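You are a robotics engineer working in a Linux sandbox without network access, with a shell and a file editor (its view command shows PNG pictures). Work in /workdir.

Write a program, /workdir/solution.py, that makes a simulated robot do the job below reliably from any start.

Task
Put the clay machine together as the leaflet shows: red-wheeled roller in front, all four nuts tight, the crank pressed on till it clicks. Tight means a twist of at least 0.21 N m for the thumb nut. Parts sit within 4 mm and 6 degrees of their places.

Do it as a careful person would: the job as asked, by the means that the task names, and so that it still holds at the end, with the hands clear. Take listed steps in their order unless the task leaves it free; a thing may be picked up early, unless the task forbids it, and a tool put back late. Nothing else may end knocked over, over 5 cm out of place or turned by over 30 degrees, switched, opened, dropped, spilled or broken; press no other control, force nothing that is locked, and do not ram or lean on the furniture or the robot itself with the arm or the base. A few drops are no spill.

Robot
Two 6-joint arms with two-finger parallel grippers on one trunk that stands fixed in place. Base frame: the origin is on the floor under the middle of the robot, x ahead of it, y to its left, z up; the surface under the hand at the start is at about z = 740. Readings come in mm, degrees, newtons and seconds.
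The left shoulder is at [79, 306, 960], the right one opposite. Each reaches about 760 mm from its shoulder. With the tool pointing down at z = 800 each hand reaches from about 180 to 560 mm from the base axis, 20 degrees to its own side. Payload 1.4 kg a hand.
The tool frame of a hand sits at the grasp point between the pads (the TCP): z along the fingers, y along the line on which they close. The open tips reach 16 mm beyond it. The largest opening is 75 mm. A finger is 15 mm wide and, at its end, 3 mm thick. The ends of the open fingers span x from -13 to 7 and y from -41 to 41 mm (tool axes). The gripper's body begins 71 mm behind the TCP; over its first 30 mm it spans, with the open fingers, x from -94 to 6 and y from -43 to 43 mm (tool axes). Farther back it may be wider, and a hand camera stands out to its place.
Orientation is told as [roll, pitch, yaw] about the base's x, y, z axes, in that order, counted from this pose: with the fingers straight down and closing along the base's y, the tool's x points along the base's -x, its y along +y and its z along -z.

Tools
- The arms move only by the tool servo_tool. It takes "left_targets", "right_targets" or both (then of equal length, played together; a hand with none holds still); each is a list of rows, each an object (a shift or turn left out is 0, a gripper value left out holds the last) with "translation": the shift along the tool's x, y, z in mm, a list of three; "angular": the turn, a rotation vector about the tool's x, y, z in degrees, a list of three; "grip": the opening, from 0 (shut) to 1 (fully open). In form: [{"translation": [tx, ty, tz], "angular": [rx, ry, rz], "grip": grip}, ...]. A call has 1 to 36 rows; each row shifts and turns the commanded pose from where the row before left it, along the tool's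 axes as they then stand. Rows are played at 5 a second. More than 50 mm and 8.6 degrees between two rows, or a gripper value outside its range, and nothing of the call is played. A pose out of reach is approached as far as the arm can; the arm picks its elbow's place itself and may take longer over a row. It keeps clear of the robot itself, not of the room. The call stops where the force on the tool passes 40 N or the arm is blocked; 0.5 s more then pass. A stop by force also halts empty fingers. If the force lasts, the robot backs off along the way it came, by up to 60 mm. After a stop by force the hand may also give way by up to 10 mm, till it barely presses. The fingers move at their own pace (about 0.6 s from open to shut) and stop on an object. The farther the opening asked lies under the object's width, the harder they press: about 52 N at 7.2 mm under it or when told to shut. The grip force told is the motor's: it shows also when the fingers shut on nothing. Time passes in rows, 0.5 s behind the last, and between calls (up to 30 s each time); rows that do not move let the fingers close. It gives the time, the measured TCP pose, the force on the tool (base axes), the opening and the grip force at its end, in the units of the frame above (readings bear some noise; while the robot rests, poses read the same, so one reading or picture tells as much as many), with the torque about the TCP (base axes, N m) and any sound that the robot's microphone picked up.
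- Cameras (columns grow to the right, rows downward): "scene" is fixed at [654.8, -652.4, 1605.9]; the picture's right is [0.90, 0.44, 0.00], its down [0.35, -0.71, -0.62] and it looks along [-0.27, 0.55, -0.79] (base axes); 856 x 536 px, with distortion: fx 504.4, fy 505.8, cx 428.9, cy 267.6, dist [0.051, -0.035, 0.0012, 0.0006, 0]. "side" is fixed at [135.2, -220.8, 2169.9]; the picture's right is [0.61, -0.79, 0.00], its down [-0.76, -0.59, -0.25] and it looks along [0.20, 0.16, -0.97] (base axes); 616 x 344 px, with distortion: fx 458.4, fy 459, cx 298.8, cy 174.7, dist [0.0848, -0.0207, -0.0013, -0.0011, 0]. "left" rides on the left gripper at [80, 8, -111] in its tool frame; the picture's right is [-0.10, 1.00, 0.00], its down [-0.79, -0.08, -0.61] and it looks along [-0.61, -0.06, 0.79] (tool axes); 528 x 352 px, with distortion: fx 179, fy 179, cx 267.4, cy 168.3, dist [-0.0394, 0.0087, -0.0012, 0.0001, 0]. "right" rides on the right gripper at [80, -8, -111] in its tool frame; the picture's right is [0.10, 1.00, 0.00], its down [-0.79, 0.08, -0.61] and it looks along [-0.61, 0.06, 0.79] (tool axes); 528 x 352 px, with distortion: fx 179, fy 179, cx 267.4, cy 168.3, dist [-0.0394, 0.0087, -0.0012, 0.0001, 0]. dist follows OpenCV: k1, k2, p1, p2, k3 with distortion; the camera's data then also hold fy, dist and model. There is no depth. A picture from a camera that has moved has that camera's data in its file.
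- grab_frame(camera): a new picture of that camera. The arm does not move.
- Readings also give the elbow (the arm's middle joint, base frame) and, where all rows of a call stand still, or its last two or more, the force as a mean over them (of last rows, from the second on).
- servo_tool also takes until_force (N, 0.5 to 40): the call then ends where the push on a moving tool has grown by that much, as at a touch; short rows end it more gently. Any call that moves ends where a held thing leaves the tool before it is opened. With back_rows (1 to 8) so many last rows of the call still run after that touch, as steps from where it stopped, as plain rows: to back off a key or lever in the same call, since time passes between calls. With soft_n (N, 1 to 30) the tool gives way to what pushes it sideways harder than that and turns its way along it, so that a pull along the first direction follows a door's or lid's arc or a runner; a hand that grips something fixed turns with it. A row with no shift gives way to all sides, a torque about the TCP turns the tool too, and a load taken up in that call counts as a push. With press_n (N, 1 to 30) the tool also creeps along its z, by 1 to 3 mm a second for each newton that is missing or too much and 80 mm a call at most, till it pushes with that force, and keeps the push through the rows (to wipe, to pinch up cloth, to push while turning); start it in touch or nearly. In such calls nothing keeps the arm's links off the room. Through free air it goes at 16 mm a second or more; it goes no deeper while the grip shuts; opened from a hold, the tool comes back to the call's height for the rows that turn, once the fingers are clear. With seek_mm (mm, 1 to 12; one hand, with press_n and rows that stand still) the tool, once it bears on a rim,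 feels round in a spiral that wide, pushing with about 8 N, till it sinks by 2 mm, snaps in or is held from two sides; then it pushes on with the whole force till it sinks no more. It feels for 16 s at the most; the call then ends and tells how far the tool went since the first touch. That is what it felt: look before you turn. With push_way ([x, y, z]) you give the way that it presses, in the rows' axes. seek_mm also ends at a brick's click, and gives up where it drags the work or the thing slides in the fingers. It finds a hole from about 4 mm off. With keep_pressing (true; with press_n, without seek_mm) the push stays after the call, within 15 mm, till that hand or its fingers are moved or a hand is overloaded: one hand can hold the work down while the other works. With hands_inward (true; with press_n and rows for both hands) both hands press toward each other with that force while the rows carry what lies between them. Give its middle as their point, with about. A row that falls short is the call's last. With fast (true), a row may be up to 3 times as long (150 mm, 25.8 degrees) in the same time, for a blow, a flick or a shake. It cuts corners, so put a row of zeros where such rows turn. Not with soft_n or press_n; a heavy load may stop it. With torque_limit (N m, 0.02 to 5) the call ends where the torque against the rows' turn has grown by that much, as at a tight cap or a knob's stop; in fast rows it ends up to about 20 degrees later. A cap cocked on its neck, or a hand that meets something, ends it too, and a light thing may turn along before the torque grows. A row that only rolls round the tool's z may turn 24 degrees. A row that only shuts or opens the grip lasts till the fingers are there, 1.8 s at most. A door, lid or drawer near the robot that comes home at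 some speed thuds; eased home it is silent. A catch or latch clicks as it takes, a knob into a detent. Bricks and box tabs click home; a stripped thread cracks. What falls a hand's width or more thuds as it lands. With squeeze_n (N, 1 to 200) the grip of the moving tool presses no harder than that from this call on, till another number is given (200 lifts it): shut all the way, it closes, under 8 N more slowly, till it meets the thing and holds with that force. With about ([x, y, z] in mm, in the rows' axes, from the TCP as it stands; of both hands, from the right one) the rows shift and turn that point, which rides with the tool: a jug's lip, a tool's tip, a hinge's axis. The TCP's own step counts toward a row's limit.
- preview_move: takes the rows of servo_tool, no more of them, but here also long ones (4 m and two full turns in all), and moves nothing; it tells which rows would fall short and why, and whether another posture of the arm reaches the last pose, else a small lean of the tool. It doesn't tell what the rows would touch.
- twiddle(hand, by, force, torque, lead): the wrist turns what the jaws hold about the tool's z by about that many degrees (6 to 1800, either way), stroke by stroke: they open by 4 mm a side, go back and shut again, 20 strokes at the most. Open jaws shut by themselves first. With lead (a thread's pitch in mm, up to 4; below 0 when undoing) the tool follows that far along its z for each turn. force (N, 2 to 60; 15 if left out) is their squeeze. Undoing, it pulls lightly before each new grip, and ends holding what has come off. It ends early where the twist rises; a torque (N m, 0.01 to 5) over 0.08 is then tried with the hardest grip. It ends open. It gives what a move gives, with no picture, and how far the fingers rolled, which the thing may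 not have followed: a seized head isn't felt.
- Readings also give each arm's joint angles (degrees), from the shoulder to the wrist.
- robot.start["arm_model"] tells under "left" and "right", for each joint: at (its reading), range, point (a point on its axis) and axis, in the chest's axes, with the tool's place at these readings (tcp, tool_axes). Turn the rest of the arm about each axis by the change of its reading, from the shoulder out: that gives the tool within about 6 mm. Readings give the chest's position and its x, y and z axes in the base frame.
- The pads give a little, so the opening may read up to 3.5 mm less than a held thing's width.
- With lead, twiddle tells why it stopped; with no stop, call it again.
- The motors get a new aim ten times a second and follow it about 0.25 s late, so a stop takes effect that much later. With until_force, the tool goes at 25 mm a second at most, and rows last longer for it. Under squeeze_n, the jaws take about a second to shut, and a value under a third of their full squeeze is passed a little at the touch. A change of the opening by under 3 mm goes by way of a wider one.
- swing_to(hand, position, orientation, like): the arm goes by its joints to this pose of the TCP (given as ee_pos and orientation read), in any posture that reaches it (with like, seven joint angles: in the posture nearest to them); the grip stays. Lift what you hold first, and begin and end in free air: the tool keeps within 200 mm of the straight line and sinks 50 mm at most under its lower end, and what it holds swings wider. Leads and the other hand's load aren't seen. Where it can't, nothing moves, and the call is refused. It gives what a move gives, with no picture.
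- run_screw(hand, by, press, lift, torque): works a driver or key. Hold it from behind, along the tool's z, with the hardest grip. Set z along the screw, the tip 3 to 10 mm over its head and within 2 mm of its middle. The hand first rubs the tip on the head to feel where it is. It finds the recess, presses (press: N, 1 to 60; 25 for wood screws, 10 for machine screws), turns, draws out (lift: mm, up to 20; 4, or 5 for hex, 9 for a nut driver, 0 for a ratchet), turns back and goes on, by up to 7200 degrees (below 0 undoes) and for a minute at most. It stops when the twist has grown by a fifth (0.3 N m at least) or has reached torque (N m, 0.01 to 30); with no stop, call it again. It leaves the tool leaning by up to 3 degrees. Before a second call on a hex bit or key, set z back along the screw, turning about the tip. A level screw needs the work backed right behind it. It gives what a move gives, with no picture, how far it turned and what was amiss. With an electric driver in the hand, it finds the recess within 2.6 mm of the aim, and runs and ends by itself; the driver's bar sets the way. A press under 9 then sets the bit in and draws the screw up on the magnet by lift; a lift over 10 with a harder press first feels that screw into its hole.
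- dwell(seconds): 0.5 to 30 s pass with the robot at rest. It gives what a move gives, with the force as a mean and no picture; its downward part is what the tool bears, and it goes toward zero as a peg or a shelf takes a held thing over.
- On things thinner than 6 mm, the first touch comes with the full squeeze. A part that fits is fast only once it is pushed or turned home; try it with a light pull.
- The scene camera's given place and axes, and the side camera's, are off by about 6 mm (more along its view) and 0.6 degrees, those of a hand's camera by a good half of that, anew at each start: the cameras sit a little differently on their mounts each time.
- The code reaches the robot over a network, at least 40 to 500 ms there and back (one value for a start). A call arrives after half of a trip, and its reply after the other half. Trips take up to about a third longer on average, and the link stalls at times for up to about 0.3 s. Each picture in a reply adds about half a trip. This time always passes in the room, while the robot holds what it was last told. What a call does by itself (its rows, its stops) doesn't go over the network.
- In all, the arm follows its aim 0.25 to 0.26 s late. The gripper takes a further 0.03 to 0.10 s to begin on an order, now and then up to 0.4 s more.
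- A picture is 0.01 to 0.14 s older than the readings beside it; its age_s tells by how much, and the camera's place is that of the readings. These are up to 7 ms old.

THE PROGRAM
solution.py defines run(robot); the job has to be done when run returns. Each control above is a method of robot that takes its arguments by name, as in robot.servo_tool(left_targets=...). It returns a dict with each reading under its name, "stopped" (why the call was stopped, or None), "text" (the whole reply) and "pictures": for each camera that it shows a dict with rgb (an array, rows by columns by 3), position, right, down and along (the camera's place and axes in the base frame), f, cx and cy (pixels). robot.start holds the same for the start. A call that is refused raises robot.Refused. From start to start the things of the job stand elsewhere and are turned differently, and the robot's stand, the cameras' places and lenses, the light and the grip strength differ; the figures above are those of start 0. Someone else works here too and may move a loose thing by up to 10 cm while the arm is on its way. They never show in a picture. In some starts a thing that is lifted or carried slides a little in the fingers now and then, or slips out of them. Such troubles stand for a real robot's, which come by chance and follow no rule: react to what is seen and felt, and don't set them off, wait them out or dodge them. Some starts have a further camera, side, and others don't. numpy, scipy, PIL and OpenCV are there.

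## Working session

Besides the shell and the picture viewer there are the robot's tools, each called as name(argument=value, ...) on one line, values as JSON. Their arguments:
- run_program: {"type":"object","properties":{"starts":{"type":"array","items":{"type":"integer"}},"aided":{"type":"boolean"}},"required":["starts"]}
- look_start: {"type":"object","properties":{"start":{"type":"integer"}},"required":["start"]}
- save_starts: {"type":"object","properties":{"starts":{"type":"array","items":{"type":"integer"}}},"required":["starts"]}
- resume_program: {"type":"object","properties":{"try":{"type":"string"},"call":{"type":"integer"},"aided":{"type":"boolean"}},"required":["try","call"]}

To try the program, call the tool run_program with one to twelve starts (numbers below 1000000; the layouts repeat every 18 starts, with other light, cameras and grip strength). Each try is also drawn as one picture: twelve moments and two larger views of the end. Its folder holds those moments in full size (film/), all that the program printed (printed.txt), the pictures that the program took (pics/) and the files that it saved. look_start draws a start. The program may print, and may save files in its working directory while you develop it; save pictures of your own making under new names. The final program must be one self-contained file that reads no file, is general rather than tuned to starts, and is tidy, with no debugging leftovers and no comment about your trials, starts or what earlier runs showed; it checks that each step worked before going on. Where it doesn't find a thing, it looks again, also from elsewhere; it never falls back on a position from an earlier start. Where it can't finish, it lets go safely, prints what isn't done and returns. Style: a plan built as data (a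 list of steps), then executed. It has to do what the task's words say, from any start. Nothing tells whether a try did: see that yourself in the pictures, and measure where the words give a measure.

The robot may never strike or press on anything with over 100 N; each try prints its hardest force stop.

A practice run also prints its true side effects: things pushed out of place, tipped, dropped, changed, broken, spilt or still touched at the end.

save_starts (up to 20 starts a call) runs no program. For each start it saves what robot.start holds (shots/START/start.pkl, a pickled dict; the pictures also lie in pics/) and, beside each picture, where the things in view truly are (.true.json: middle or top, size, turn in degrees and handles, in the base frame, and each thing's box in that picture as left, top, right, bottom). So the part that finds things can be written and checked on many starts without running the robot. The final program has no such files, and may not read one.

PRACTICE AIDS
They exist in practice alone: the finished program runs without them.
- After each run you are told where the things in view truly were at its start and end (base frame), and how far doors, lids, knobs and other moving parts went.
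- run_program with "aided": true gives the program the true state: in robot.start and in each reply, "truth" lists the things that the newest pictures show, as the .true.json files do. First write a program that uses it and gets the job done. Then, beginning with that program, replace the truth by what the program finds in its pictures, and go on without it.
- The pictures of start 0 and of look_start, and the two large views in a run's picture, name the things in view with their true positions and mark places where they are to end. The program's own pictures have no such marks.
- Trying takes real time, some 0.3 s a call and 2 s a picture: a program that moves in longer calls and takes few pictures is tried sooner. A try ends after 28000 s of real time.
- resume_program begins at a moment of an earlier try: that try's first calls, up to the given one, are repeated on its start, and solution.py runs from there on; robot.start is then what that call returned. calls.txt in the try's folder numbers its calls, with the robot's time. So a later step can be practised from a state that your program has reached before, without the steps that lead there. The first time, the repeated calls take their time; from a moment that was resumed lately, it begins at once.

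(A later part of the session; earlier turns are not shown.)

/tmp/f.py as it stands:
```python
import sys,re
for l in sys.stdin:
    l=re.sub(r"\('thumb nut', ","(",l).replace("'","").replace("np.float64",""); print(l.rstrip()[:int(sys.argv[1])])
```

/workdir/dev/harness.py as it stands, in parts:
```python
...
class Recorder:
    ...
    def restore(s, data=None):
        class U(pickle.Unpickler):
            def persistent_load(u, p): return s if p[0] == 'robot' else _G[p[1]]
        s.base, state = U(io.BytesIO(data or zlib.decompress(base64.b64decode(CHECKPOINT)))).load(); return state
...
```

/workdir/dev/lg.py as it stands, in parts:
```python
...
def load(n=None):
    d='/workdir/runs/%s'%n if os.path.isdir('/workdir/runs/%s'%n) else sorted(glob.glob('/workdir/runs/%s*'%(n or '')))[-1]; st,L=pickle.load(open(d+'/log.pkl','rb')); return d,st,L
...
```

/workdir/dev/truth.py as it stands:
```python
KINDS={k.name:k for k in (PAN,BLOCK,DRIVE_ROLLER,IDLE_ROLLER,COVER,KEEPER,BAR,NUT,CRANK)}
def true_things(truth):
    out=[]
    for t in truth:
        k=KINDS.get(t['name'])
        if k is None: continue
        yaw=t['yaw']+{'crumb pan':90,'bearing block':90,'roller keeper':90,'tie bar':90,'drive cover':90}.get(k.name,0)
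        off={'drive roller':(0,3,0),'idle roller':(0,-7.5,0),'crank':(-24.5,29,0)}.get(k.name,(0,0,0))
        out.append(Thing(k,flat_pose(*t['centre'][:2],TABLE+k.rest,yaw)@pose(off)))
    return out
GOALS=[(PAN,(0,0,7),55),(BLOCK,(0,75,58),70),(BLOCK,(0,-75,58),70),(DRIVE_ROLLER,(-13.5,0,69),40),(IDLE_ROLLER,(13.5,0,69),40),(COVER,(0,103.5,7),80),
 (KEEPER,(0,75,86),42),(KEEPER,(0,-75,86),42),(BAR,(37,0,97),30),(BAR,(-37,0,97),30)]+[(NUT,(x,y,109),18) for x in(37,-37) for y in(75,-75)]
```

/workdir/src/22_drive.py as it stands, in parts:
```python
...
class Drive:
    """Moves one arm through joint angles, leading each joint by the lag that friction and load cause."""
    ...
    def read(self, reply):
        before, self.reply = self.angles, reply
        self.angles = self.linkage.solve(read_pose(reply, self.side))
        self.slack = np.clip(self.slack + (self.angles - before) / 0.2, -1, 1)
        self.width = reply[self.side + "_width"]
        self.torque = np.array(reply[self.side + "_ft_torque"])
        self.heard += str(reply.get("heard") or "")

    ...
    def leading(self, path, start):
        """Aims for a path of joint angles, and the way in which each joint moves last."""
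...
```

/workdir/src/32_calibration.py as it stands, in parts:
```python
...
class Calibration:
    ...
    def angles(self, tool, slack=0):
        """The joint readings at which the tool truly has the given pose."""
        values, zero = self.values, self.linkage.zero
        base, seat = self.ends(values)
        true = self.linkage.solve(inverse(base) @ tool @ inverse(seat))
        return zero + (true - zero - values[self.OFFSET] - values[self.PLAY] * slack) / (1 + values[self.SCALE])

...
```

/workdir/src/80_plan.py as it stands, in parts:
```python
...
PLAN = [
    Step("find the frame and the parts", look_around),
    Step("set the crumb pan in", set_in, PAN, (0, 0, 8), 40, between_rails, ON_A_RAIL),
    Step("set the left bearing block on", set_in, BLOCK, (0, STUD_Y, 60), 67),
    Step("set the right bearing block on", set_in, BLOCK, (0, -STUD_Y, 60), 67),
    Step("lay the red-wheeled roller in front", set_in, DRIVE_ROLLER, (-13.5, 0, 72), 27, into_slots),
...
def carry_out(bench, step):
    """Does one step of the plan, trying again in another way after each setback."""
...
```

```bash
cd /workdir; cat > dev/rp.py <<'E'
# helper: replay a run from checkpoint k with hooks.  exec after setting RUN, CK
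exec(open('/workdir/dev/lg.py').read())
class Done(BaseException): pass
class Rep:
    tag=''
    class Refused(Exception): pass
    def __init__(s,L,n,N): s.L,s.n,s.N=L,n,N
    def note(s,**k): pass
    def say(s,*a): pass
    def __getattr__(s,name):
        def call(**k):
            if s.n>=s.N: raise Done
            r=s.L[s.n]; s.n+=1
            if r['call']!=name: print('diverged',s.n); raise Done
            return r
        return call
def resume(run,ck,N=10**9):
    d,st,L=load(run); rec=Recorder(Rb); b,i=rec.restore(open(d+'/ck_%s.pkl'%ck,'rb').read())
    R=Rep(L,rec.base,min(N,len(L))); b.robot=R
    for h in b.hands: h.robot=h.drive.robot=R
    return b,i,R,L
E
cat > /tmp/a.py <<'E'
exec(open('/workdir/dev/rp.py').read())
_f=Drive.follow
def follow(s,path,opening=None,free=True):
    a0=s.angles.copy(); aims,ways=s.leading(path,s.angles); r=_f(s,path,opening,free)
    print(s.robot.n,len(path),'move',path[-1]-a0,'last',path[-1]-path[-5],'w',ways.astype(int),'miss',s.angles-path[-1]); return r
Drive.follow=follow
np.set_printoptions(precision=1)
for run,ck,N in (('029_start120',12,285),('029_start122',16,572)):
    b,i,R,L=resume(run,ck,N)
    try: carry_out(b,PLAN[i])
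    except Done: pass
    for h in b.hands: print(h.drive.lag,h.drive.sag,h.drive.angles)
for r in load('029_start112')[2]:
    if r.get('stopped') and 'force' in r['stopped'] and 'torque' not in r['stopped']: print(r['n'],r['tag'],r['stopped'])
E
python /tmp/a.py
```

```text
258 12 move [ 4.8  3.9  2.  -1.7 23.1 30.9] last [-0.1  2.8  0.7 -1.  -0.4  0.1] w [ 1  1  1 -1 -1  1] miss [ 0.1 -1.   2.3 -1.5 -1.1 -0.1]
260 7 move [ -0.2   8.4 -11.7   8.6   0.6   0.3] last [-0.1  5.4 -7.7  5.5  0.4  0.2] w [-1  1 -1  1  1  1] miss [ 0.1 -1.2  2.5 -1.7 -0.2 -0.1]
261 7 move [-0.1  1.   0.1 -0.8  0.1  0. ] last [ 0.  -0.2  2.6 -2.4 -0.  -0. ] w [ 0 -1  1 -1  1  0] miss [ 0.1 -0.1  1.9 -1.  -0.1  0. ]
262 7 move [-0.3  0.9 -3.9  2.3  0.1 -0.1] last [ 0.  -0.3  2.8 -2.6 -0.  -0. ] w [-1 -1  1 -1  0  1] miss [ 0.  -0.2  2.5 -1.6 -0.1  0.1]
263 7 move [-0.   0.6 -4.   2.7  0.1 -0.1] last [ 0.  -0.5  3.1 -2.7  0.   0. ] w [ 0 -1  1 -1  0  0] miss [ 0.1 -0.7  1.7 -0.8 -0.1  0.1]
267 21 move [ 15.9   4.4  -8.9   7.4  75.7 101.7] last [-0.  -0.4  2.9 -2.6 -0.1 -0.1] w [ 1 -1  1 -1  1  1] miss [ 0.1 -1.2  1.2 -0.8 -0.2 -0.2]
268 7 move [-0.1  0.6  0.8 -0.5  0.2  0.2] last [ 0.  -0.2  2.6 -2.5 -0.  -0. ] w [ 0 -1  1 -1  1  1] miss [-0.  -0.2  2.1 -1.2 -0.1  0.1]
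269 7 move [ 0.1  0.9 -4.2  2.6  0.1  0. ] last [ 0.  -0.3  2.9 -2.6  0.   0. ] w [ 0 -1  1 -1  1  0] miss [-0.  -0.6  0.8 -0.5 -0.1 -0.1]
270 7 move [ 0.1  0.1  0.9 -0.7  0.1  0.1] last [ 0.  -0.2  2.6 -2.5  0.   0. ] w [ 0 -1  1 -1  1  0] miss [ 0.  -0.1  2.4 -1.9 -0.  -0.2]
272 14 move [ 0.2 -8.7  2.1  1.6  0.7 -0.2] last [ 0.1 -4.1  3.5 -1.8  0.3 -0. ] w [ 1 -1  1 -1  1 -1] miss [ 0.  -0.   1.6 -1.  -0.3  0. ]
tighten the rear left nut: the nut does not come tight
273 13 move [ 4.4  5.2  0.4 -3.7 19.2 11.1] last [-0.1  3.   0.9 -1.2 -0.6  0.3] w [ 1  1  1 -1 -1  1] miss [-0.  -0.9  2.6 -1.9 -0.7 -0.4]
275 6 move [ -0.2   8.1 -11.9   9.2  -0.3   0.7] last [-0.2  6.2 -9.3  7.1 -0.1  0.5] w [-1  1 -1  1 -1  1] miss [ 0.1 -2.   2.4 -1.8  0.1 -0.4]
276 7 move [-0.1  2.  -0.2 -0.5 -0.1  0.4] last [ 0.   0.1  2.1 -2.2 -0.  -0. ] w [ 0  1  1 -1 -1  1] miss [ 0.1 -0.1  1.7 -1.2  0.1  0.2]
277 7 move [-0.1  0.4 -3.   2.2 -0.1 -0.2] last [ 0.  -0.   2.3 -2.3  0.   0. ] w [ 0  1  1 -1 -1 -1] miss [ 0.2 -0.1  2.  -1.6  0.1 -0.2]
281 23 move [ 24.5   4.6 -11.7  11.  112.  122.2] last [ 0.  -0.1  2.4 -2.4 -0.1 -0.1] w [ 1 -1  1 -1  1  1] miss [ 0.  -1.8  2.8 -2.3 -0.3 -0.4]
282 7 move [-0.   1.3 -1.3  1.2  0.3  0.4] last [ 0.  -0.   2.2 -2.3 -0.  -0. ] w [ 0  1  1 -1  1  1] miss [-0.  -0.4  2.3 -1.6  0.  -0. ]
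283 7 move [ 0.1  1.  -4.3  3.   0.   0.1] last [ 0.  -0.1  2.5 -2.4  0.   0. ] w [ 0  1  1 -1  0  1] miss [ 0.  -0.5  2.6 -1.9 -0.   0. ]
[0.4 1.8 0.7 1.  0.7 0.6] [ 0.3  0.6 -0.9  0.5  0.4  0.4] [ 11.4  60.3  50.5  41.1  32.8 -60.8]
[0.4 1.9 0.8 0.7 1.1 0.9] [ 0.3  0.3 -1.3  0.5 -0.1  0.2] [-45.7 -10.7 106.4  69.3  89.3  -0.8]
521 21 move [ -3.8   4.5  -0.3   5.9 -28.7 -85.1] last [ 0.1  2.5  1.7 -1.7  0.2  0.1] w [ 1  1  1 -1  1 -1] miss [-0.1 -0.9  1.4 -0.5  0.  -0.3]
523 7 move [ 0.1  7.5 -7.7  5.   0.2  0.3] last [ 0.   4.7 -5.   3.2  0.1  0.1] w [ 1  1 -1  1  1  1] miss [-0.2 -0.5  1.2 -0.6  0.1  0.2]
524 7 move [ 0.1  0.4  1.3 -1.7 -0.1 -0.2] last [ 0.  -0.1  2.5 -2.4  0.   0. ] w [ 1  1  1 -1  0 -1] miss [-0.  -0.2  1.1 -0.2  0.1 -0.2]
528 25 move [  -6.1    0.6   -2.6    0.9  -42.3 -136.8] last [ 0.  -0.2  2.6 -2.4  0.   0. ] w [-1 -1  1 -1 -1 -1] miss [ 0.1 -0.7  1.1  0.1 -0.2 -0.3]
532 25 move [  -6.1    1.7   -3.7    1.   -43.1 -136.9] last [ 0.  -0.2  2.6 -2.4  0.   0. ] w [-1 -1  1 -1 -1 -1] miss [ 0.1 -1.   1.9 -0.8 -0.2  0. ]
536 25 move [  -6.2    1.3   -4.6    1.6  -43.1 -137.2] last [ 0.  -0.2  2.6 -2.4  0.   0. ] w [-1 -1  1 -1 -1 -1] miss [ 0.  -1.3  2.2 -0.8 -0.2 -0.1]
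540 25 move [  -6.4    1.4   -4.4    1.2  -43.1 -137.2] last [ 0.  -0.2  2.6 -2.4  0.   0. ] w [-1 -1  1 -1 -1 -1] miss [ 0.  -1.5  2.4 -0.8 -0.1 -0.2]
544 25 move [  -6.3    2.4   -6.1    2.5  -42.8 -137.3] last [ 0.  -0.2  2.6 -2.4  0.   0. ] w [-1 -1  1 -1 -1 -1] miss [ 0.1 -1.8  2.4 -0.9 -0.3 -0. ]
548 25 move [  -6.4    2.3   -4.3    0.6  -43.2 -137.2] last [ 0.  -0.1  2.5 -2.3  0.   0. ] w [-1  1  1 -1 -1 -1] miss [ 0.  -1.3  4.2 -1.8  0.   0.1]
549 7 move [ 0.1  2.3 -6.7  3.3 -0.  -0. ] last [ 0.  -0.2  2.7 -2.5  0.   0. ] w [ 0 -1  1 -1  0  0] miss [ 0.  -2.1  2.3 -0.9  0.1  0. ]
550 7 move [ 0.   1.3 -0.1 -0.5 -0.1  0.1] last [ 0.  -0.1  2.5 -2.4  0.   0. ] w [ 0  1  1 -1  0  0] miss [ 0.1 -1.   3.2 -1.4  0.1 -0.1]
551 7 move [-0.1  1.4 -4.6  2.4 -0.1  0.1] last [ 0.  -0.2  2.6 -2.4 -0.  -0. ] w [ 0 -1  1 -1  0  0] miss [ 0.  -1.9  4.7 -1.9  0.  -0. ]
553 14 move [-0.2 -9.3  1.5  0.5 -0.3 -0. ] last [-0.1 -4.5  3.4 -2.5 -0.1 -0. ] w [-1 -1  1 -1 -1  0] miss [ 0.1 -1.4  3.2 -1.3 -0.1 -0.1]
tighten the rear right nut: the nut does not come tight
554 9 move [ -5.5   5.1  -1.6   1.8 -16.7 -15.4] last [ 0.2  2.6  1.8 -1.9  0.4  0.1] w [ 1  1  1 -1  1 -1] miss [ 0.  -1.2  2.5 -1.   0.8 -0.1]
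556 7 move [ 0.2  7.7 -8.5  5.3 -0.2  0.3] last [ 0.1  4.8 -5.4  3.4 -0.1  0.1] w [ 1  1 -1  1 -1  1] miss [-0.1 -1.1  3.  -1.6  0.   0.2]
557 7 move [ 0.1  1.2 -0.2 -1.3  0.  -0.3] last [ 0.   0.   2.2 -2.2  0.   0. ] w [ 0  1  1 -1  0 -1] miss [-0.1 -0.5  2.5 -0.9 -0.  -0.1]
558 7 move [ 0.1  1.5 -5.1  2.4  0.   0.1] last [ 0.  -0.   2.4 -2.3  0.   0. ] w [ 0  1  1 -1  0  1] miss [-0.  -0.8  3.6 -1.4 -0.   0.1]
559 7 move [-0.   1.9 -6.4  3.1  0.  -0.1] last [ 0.  -0.2  2.6 -2.4  0.   0. ] w [ 0 -1  1 -1  0  0] miss [ 0.  -1.5  2.9 -1.1 -0.   0.1]
560 7 move [-0.   1.3 -1.9  0.3  0.  -0.1] last [ 0.  -0.1  2.5 -2.4  0.   0. ] w [ 0  1  1 -1  0  0] miss [-0.1 -1.   4.1 -1.7 -0.   0.1]
562 14 move [-0.4 -9.4  1.8  0.4 -1.  -0.3] last [-0.2 -4.4  3.2 -2.4 -0.5 -0.1] w [-1 -1  1 -1 -1 -1] miss [ 0.2 -1.3  2.7 -0.8  0.   0.2]
tighten the rear right nut: the nut does not come tight
563 9 move [ 5.5  2.1 -1.8 -3.9 17.3 15.4] last [-0.   2.5  1.7 -1.8  0.1 -0. ] w [ 1  1  1 -1  1  1] miss [ 0.1 -0.8  2.7 -0.8 -0.3  0.3]
565 6 move [ 0.   7.5 -9.   5.3  0.5 -0.3] last [ 0.1  5.7 -6.9  4.1  0.4 -0.2] w [ 0  1 -1  1  1 -1] miss [-0.  -1.5  4.  -1.6 -0.2 -0. ]
566 7 move [-0.   1.4 -0.9 -1.4  0.1  0. ] last [ 0.  -0.1  2.4 -2.3  0.   0. ] w [ 0  1  1 -1  1  0] miss [ 0.  -0.5  2.1 -0.4  0.1 -0. ]
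567 7 move [ 0.   1.7 -4.9  2.  -0.1  0.1] last [ 0.  -0.2  2.6 -2.4  0.   0. ] w [ 0 -1  1 -1  0  0] miss [ 0.  -0.9  2.7 -0.9  0.1 -0. ]
571 25 move [  -6.2    1.4   -6.1    3.   -42.7 -137. ] last [ 0.  -0.2  2.7 -2.5  0.   0. ] w [-1 -1  1 -1 -1 -1] miss [ 0.1 -1.4  2.9 -0.6 -0.4 -0. ]
572 7 move [-0.3  2.  -3.6  0.8  0.4 -0.2] last [ 0.  -0.2  2.8 -2.5 -0.  -0. ] w [-1 -1  1 -1  1  1] miss [ 0.2 -1.   2.7 -0.5 -0.   0.2]
[0.5 1.5 0.9 1.1 0.7 0.7] [ 0.  -0.2 -0.4 -0.1  0.1  0. ] [-44.9 -11.3 107.1  69.4  90.1   0.1]
[0.4 2.1 0.8 0.8 0.8 1. ] [-0.3  1.7 -2.6  1.7 -0.3 -0.3] [ 16.4  53.1  50.2  65.7  69.1 -65.1]
462 tighten stopped in row 3 (right hand): the force on the tool passed its limit at 40 N (the readings are from after the stop); the commanded pose is now the measured one
```

```bash
cd /workdir; cat > /tmp/a.py <<'E'
exec(open('/workdir/dev/rp.py').read())
np.set_printoptions(precision=1)
for run in ('029_start120','029_start122','029_start108'):
    for ck in range(1,21):
        b,i=Recorder(Rb).restore(open('runs/%s/ck_%d.pkl'%(run,ck),'rb').read())
        print(ck,*[(h.drive.sag[1:4],h.drive.lag[1:4]) for h in b.hands])
d,st,L=load('029_start122'); print(set(k for r in L for k in r if k not in st)); print([r['n'] for r in L if r['call']=='swing_to'])
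E
python /tmp/a.py | sed 's/array//g' ; python dev/tr.py 029_start112 455 466 nut | python /tmp/f.py 190
```

```text
1 (([-0.1, -0.2, -0. ]), ([1.5, 0.8, 0.8])) (([-0.3,  0.1, -0.1]), ([1.6, 1. , 0.9]))
2 (([-0.1, -0.2, -0. ]), ([1.5, 0.8, 0.8])) (([-0.2, -0.2, -0.2]), ([1.7, 1. , 0.9]))
3 (([-0.2,  0.1, -0.3]), ([1.4, 0.9, 1. ])) (([-0.3, -0.3, -0.1]), ([1.6, 1.1, 0.9]))
4 (([-0.3, -0. , -0.2]), ([1.4, 0.8, 0.9])) (([ 0.1, -0.6,  0.1]), ([1.8, 1. , 0.9]))
5 (([-0.3, -0. , -0.2]), ([1.4, 0.8, 0.9])) (([ 0.2, -1. ,  0.4]), ([1.8, 1. , 0.9]))
6 (([-0.3, -0. , -0.2]), ([1.4, 0.8, 0.9])) (([ 0.3, -1.1,  0.5]), ([1.9, 1.1, 0.8]))
7 (([ 0.1, -0.5,  0. ]), ([1.6, 0.8, 1. ])) (([ 0.1, -1. ,  0.4]), ([1.8, 1.1, 0.8]))
8 (([ 0.2, -0.4,  0.1]), ([1.6, 0.8, 1. ])) (([ 0.1, -1. ,  0.4]), ([1.8, 1.1, 0.8]))
9 (([ 0.1, -0.4, -0.1]), ([1.6, 0.9, 1. ])) (([ 0.1, -1. ,  0.4]), ([1.8, 1.1, 0.8]))
10 (([-0.1, -0.3, -0.1]), ([1.5, 0.8, 1.1])) (([ 0.5, -1.5,  0.6]), ([1.9, 0.9, 0.7]))
11 (([-0.1, -0.3, -0.1]), ([1.5, 0.8, 1.1])) (([ 0.5, -1.4,  0.5]), ([1.9, 0.9, 0.7]))
12 (([ 0. , -0.3, -0.1]), ([1.5, 0.8, 1.1])) (([ 0.3, -1.3,  0.5]), ([1.9, 0.8, 0.7]))
13 (([ 0.6, -0.9,  0.5]), ([1.8, 0.7, 1. ])) (([ 0.3, -1.3,  0.5]), ([1.9, 0.8, 0.7]))
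14 (([ 0.2, -0.4,  0.1]), ([1.6, 0.9, 1.1])) (([ 0.3, -1.3,  0.5]), ([1.9, 0.8, 0.7]))
15 (([ 0.1, -0.3,  0.1]), ([1.6, 0.8, 1.1])) (([ 0.3, -1.3,  0.5]), ([1.9, 0.8, 0.7]))
16 (([ 0.2, -0.4,  0.1]), ([1.6, 0.8, 1.1])) (([ 0.3, -1.3,  0.5]), ([1.9, 0.8, 0.7]))
17 (([ 0. , -0.4, -0.1]), ([1.5, 0.8, 1.1])) (([ 0.5, -1.5,  0.6]), ([1.9, 0.8, 0.7]))
18 (([ 0. , -0.3, -0.2]), ([1.5, 0.9, 1.2])) (([ 0.3, -1.3,  0.4]), ([1.9, 0.7, 0.6]))
19 (([-0.1, -0.3, -0.3]), ([1.5, 0.9, 1.1])) (([-0. , -0.9,  0.1]), ([1.7, 0.7, 0.6]))
20 (([-0.1, -0.3, -0.3]), ([1.5, 0.9, 1.1])) (([-0.1, -0.2, -0.3]), ([1.7, 0.9, 0.7]))
1 (([-0.4,  0. , -0.2]), ([1.5, 0.9, 1. ])) (([-0. , -0.1,  0.1]), ([1.5, 0.7, 0.8]))
2 (([-0.4,  0. , -0.2]), ([1.5, 0.9, 1. ])) (([ 0.2, -0.3, -0.1]), ([1.7, 0.7, 0.9]))
3 (([-0.9,  0.7, -0.8]), ([1.6, 1.2, 1.2])) (([ 0. , -0.4, -0. ]), ([1.6, 0.7, 0.9]))
4 (([-0.6,  1. , -0.4]), ([1.7, 1.1, 1. ])) (([ 0. , -0.4, -0. ]), ([1.6, 0.7, 0.9]))
5 (([-0.8,  0.8, -0.3]), ([1.6, 1.2, 1.1])) (([ 0.1, -0.6,  0.2]), ([1.6, 0.6, 0.8]))
6 (([-0.8,  0.8, -0.3]), ([1.6, 1.2, 1.1])) (([ 0.3, -0.7,  0.2]), ([1.7, 0.8, 0.8]))
7 (([-1. ,  0.6, -0.4]), ([1.6, 1.1, 1.1])) (([ 0.1, -0.7,  0.2]), ([1.6, 0.8, 0.8]))
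8 (([-0.2, -0.1, -0.2]), ([1.5, 0.8, 1. ])) (([ 0.1, -0.7,  0.2]), ([1.6, 0.8, 0.8]))
9 (([-0.4, -0.3, -0. ]), ([1.4, 0.9, 1.1])) (([ 0.5, -0.8,  0.3]), ([1.7, 1. , 0.8]))
10 (([-0.4, -0.3, -0. ]), ([1.4, 0.9, 1.1])) (([ 0.5, -0.8,  0.1]), ([1.8, 1. , 0.9]))
11 (([-0.4, -0.3, -0. ]), ([1.4, 0.9, 1.1])) (([ 0.3, -0.9,  0.2]), ([1.7, 0.9, 0.8]))
12 (([ 0. , -0.3,  0. ]), ([1.6, 0.9, 1.1])) (([ 0.1, -0.8,  0.1]), ([1.6, 0.9, 0.8]))
13 (([-0.1, -0.2,  0.1]), ([1.5, 0.9, 1. ])) (([ 0.1, -0.8,  0.1]), ([1.6, 0.9, 0.8]))
14 (([-0.3, -0.3, -0.1]), ([1.5, 0.9, 1.1])) (([ 0.1, -0.8,  0.1]), ([1.6, 0.9, 0.8]))
15 (([-0. , -0.3, -0. ]), ([1.6, 0.9, 1.1])) (([ 0.1, -0.8,  0.1]), ([1.6, 0.9, 0.8]))
16 (([-0.2, -0.4, -0.1]), ([1.5, 0.9, 1.1])) (([ 0.5, -1.4,  0.6]), ([1.7, 0.8, 0.7]))
17 (([-0.2, -0.4, -0.1]), ([1.5, 0.9, 1.1])) (([ 1.7, -2.6,  1.7]), ([2.1, 0.8, 0.8]))
18 (([ 0.1, -0.1, -0.1]), ([1.6, 0.9, 1. ])) (([ 1.6, -2.4,  1.5]), ([2.2, 0.8, 0.7]))
19 (([-0.1, -0.1, -0.2]), ([1.5, 0.8, 1. ])) (([ 1.2, -2. ,  1.1]), ([2.2, 0.9, 0.8]))
20 (([-0.1, -0.1, -0.2]), ([1.5, 0.8, 1. ])) (([ 0.4, -1.2,  0.3]), ([1.8, 1.2, 1.2]))
1 (([-0.4, -0.2,  0. ]), ([1.6, 1. , 1. ])) (([-0.3, -0.1,  0.1]), ([1.6, 0.9, 0.9]))
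2 (([-0.4, -0.2,  0. ]), ([1.6, 1. , 1. ])) (([-0.3, -0.2, -0.1]), ([1.6, 0.9, 1. ]))
3 (([-0.3, -0.3, -0.1]), ([1.7, 0.9, 1. ])) (([-0.4, -0.2, -0. ]), ([1.5, 1. , 1. ]))
4 (([-0.4, -0.4, -0. ]), ([1.6, 1. , 1.1])) (([-0.2, -0.2, -0.3]), ([1.6, 1. , 1.1]))
5 (([-0.4, -0.4, -0. ]), ([1.6, 1. , 1.1])) (([-0.3,  0. , -0.4]), ([1.6, 1.1, 1.2]))
6 (([-0.4, -0.4, -0. ]), ([1.6, 1. , 1.1])) (([-0.3,  0.2, -0.6]), ([1.6, 1.1, 1.2]))
7 (([-0.2, -0.5,  0. ]), ([1.7, 1.1, 1.2])) (([-0.5,  0.3, -0.6]), ([1.5, 1.1, 1.2]))
8 (([-0.3, -0.5,  0. ]), ([1.7, 1.1, 1.2])) (([-0.3,  0.3, -0.5]), ([1.6, 1.2, 1.2]))
9 (([-0.4, -0.4,  0.1]), ([1.6, 1.3, 1.2])) (([-0.3,  0.2, -0.5]), ([1.8, 1. , 1.2]))
10 (([-0.4, -0.4,  0.1]), ([1.6, 1.3, 1.2])) (([-0.4,  0.1, -0.5]), ([1.7, 1. , 1.2]))
11 (([-0.4, -0.4,  0.1]), ([1.6, 1.3, 1.2])) (([-0.4,  0.3, -0.8]), ([1.7, 1.1, 1.2]))
12 (([-0.4, -0.4,  0.1]), ([1.6, 1.3, 1.2])) (([-0.1, -0. , -0.6]), ([1.8, 0.9, 1.1]))
13 (([-0.4, -0.4,  0.1]), ([1.6, 1.3, 1.2])) (([-0.2,  0.1, -0.8]), ([1.8, 1. , 1.2]))
14 (([-0.4, -0.4,  0.1]), ([1.6, 1.3, 1.2])) (([-0.1, -0.4, -0. ]), ([1.8, 0.8, 0.9]))
15 (([-0.4, -0.4,  0.1]), ([1.6, 1.3, 1.2])) (([-0.1, -0.5,  0.1]), ([1.8, 0.7, 0.8]))
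16 (([-0.4, -0.4,  0.1]), ([1.6, 1.3, 1.2])) (([-0.2, -0.2, -0.4]), ([1.8, 0.8, 1. ]))
17 (([-0.4, -0.4,  0.1]), ([1.6, 1.3, 1.2])) (([-0.1, -0.5, -0.1]), ([1.8, 0.8, 1. ]))
18 (([-0.2, -0.5,  0.4]), ([1.7, 1.3, 1.1])) (([-0.1, -0.1, -0.2]), ([1.6, 0.9, 1.1]))
19 (([-0.2, -0.5,  0.4]), ([1.7, 1.3, 1.1])) (([-0.2, -0.1, -0.1]), ([1.6, 0.9, 1. ]))
20 (([-0.2, -0.5,  0.4]), ([1.7, 1.3, 1.1])) (([ 0. , -0.4, -0.1]), ([1.7, 1. , 1. ]))
{'stopped in row 18 (left hand)', 'n', 'heard', 'call', 'stopped in row 4 (left hand)', 'stopped in row 21 (left hand)', 'right_mean force', 'stopped in row 23 (right hand)', 'miss', 'seen', 'frame', 'seat', 'stopped in row 3 (right hand)', 'hidden', 'frames', 'load', 'stopped in row 6 (left hand)', 'stopped in row 4 (right hand)', 'tag', 'left_mean force', 'stopped in row 15 (right hand)', 'paint', 'taken', 'touch', 'stroke', 'moved', 'part', "left joints allow a turn about the tool's z of", 'args', "right joints allow a turn about the tool's z of", 'mount', 'stopped in row 11 (right hand)', 'camera', 'reverse', 'stock', 'stopped in row 3 (left hand)'}
[395, 401, 406, 456, 490, 495, 500, 608, 616, 621, 700, 705]
455 tighten r 2 [548 -46 874] w26.8   [([271, 268, 748], -89, 0), ([547, -35, 867], 44, 0), ([473, 115, 860], -107, 0), ([547, 115, 860], -117, 0)]
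456 tighten r 18 [545 -37 873] w26.5  {stroke: (103.8, 7.1, -0.1, None)} [([547, -35, 867], -59, 0)]
457 tighten r 2 [549 -37 878] w46.5
458 tighten r 23 [549 -45 872] w46.5  {miss: [0.6, -1.6, -0.8]} [([547, -35, 867], -58, 0)]
459 tighten r 2 [548 -45 872] w27.0   [([547, -35, 867], -59, 0)]
460 tighten r 18 [545 -37 871] w26.9  {stroke: (103.5, 6.8, -0.0, None)} [([547, -35, 866], -162, 0)]
461 tighten r 2 [551 -36 878] w45.8
462 tighten r 23 [553 -34 882] w45.8 stopped in row 3 (right hand): the force on the to {miss: [1.6, 14.5, 11.7]}
463 tighten r 0 [551 -36 882] w45.8
464 tighten r 22 [546 -46 872] w45.8  {miss: [-2.8, -2.3, -0.3]}
465 tighten r 2 [548 -46 872] w25.4   [([547, -35, 866], -165, 0)]
466 tighten r 18 [544 -38 871] w25.1  {stroke: (103.3, 6.4, -0.0, None)} [([547, -35, 866], 91, 0)]
```

```bash
cd /workdir; ls; ls src dev; wc -l src/*.py; cat dev/mk.sh
```

```text
dev
pics
runs
shots
solution.py
src
start0
v
dev:
a2.py
base.py
cal.pkl
cam.py
d1.py
d2.py
d3.py
e1.py
e2.py
e3.py
e4.py
e5.py
e6.py
e7.py
e8.py
ed.py
env.py
f1.py
f2.py
f3.py
f4.py
f5.py
f6.py
f7.py
f8.py
frames.json
g1.py
g2.py
g3.py
g4.py
h1.py
h2.py
harness.py
leaf.py
lg.py
mk.sh
mock.py
p3.py
p4.py
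p5.py
pan.py
q1.py
q10.py
q2.py
q3.py
q4.py
q5.py
q6.py
q7.py
q8.py
q9.py
r1.py
r2.py
replay.py
rp.py
samples.pkl
shapes0.py
show.py
slips.py
sv.py
t.py
t2.py
tr.py
true16.pkl
truth.py
views.txt
x0.py
x1.py
x2.py
x3.py
x4.py
x5.py
x6.py
x7.py
x8.py
x9.py
zoom.py

src:
00_head.py
10_geometry.py
20_linkage.py
22_drive.py
25_shapes.py
27_parts.py
30_view.py
32_calibration.py
35_finding.py
40_hand.py
45_grasps.py
50_bench.py
60_handling.py
65_nuts.py
70_crank.py
80_plan.py
     9 src/00_head.py
   215 src/10_geometry.py
    71 src/20_linkage.py
   109 src/22_drive.py
   121 src/25_shapes.py
    76 src/27_parts.py
   201 src/30_view.py
    77 src/32_calibration.py
   181 src/35_finding.py
   128 src/40_hand.py
   181 src/45_grasps.py
   241 src/50_bench.py
   276 src/60_handling.py
    96 src/65_nuts.py
    46 src/70_crank.py
   107 src/80_plan.py
  2135 total
#!/bin/bash
# [CK=path/ck_x.pkl] mk.sh [extra files]: dev build
cd /workdir; (for f in src/*.py; do cat $f; echo; echo; done; cat dev/truth.py "$@" dev/harness.py
[ -n "$CK" ] && python -c "import base64,zlib;print('CHECKPOINT=%r'%base64.b64encode(zlib.compress(open('$CK','rb').read())))") > solution.py; python -c "import ast;ast.parse(open('solution.py').read())"
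```

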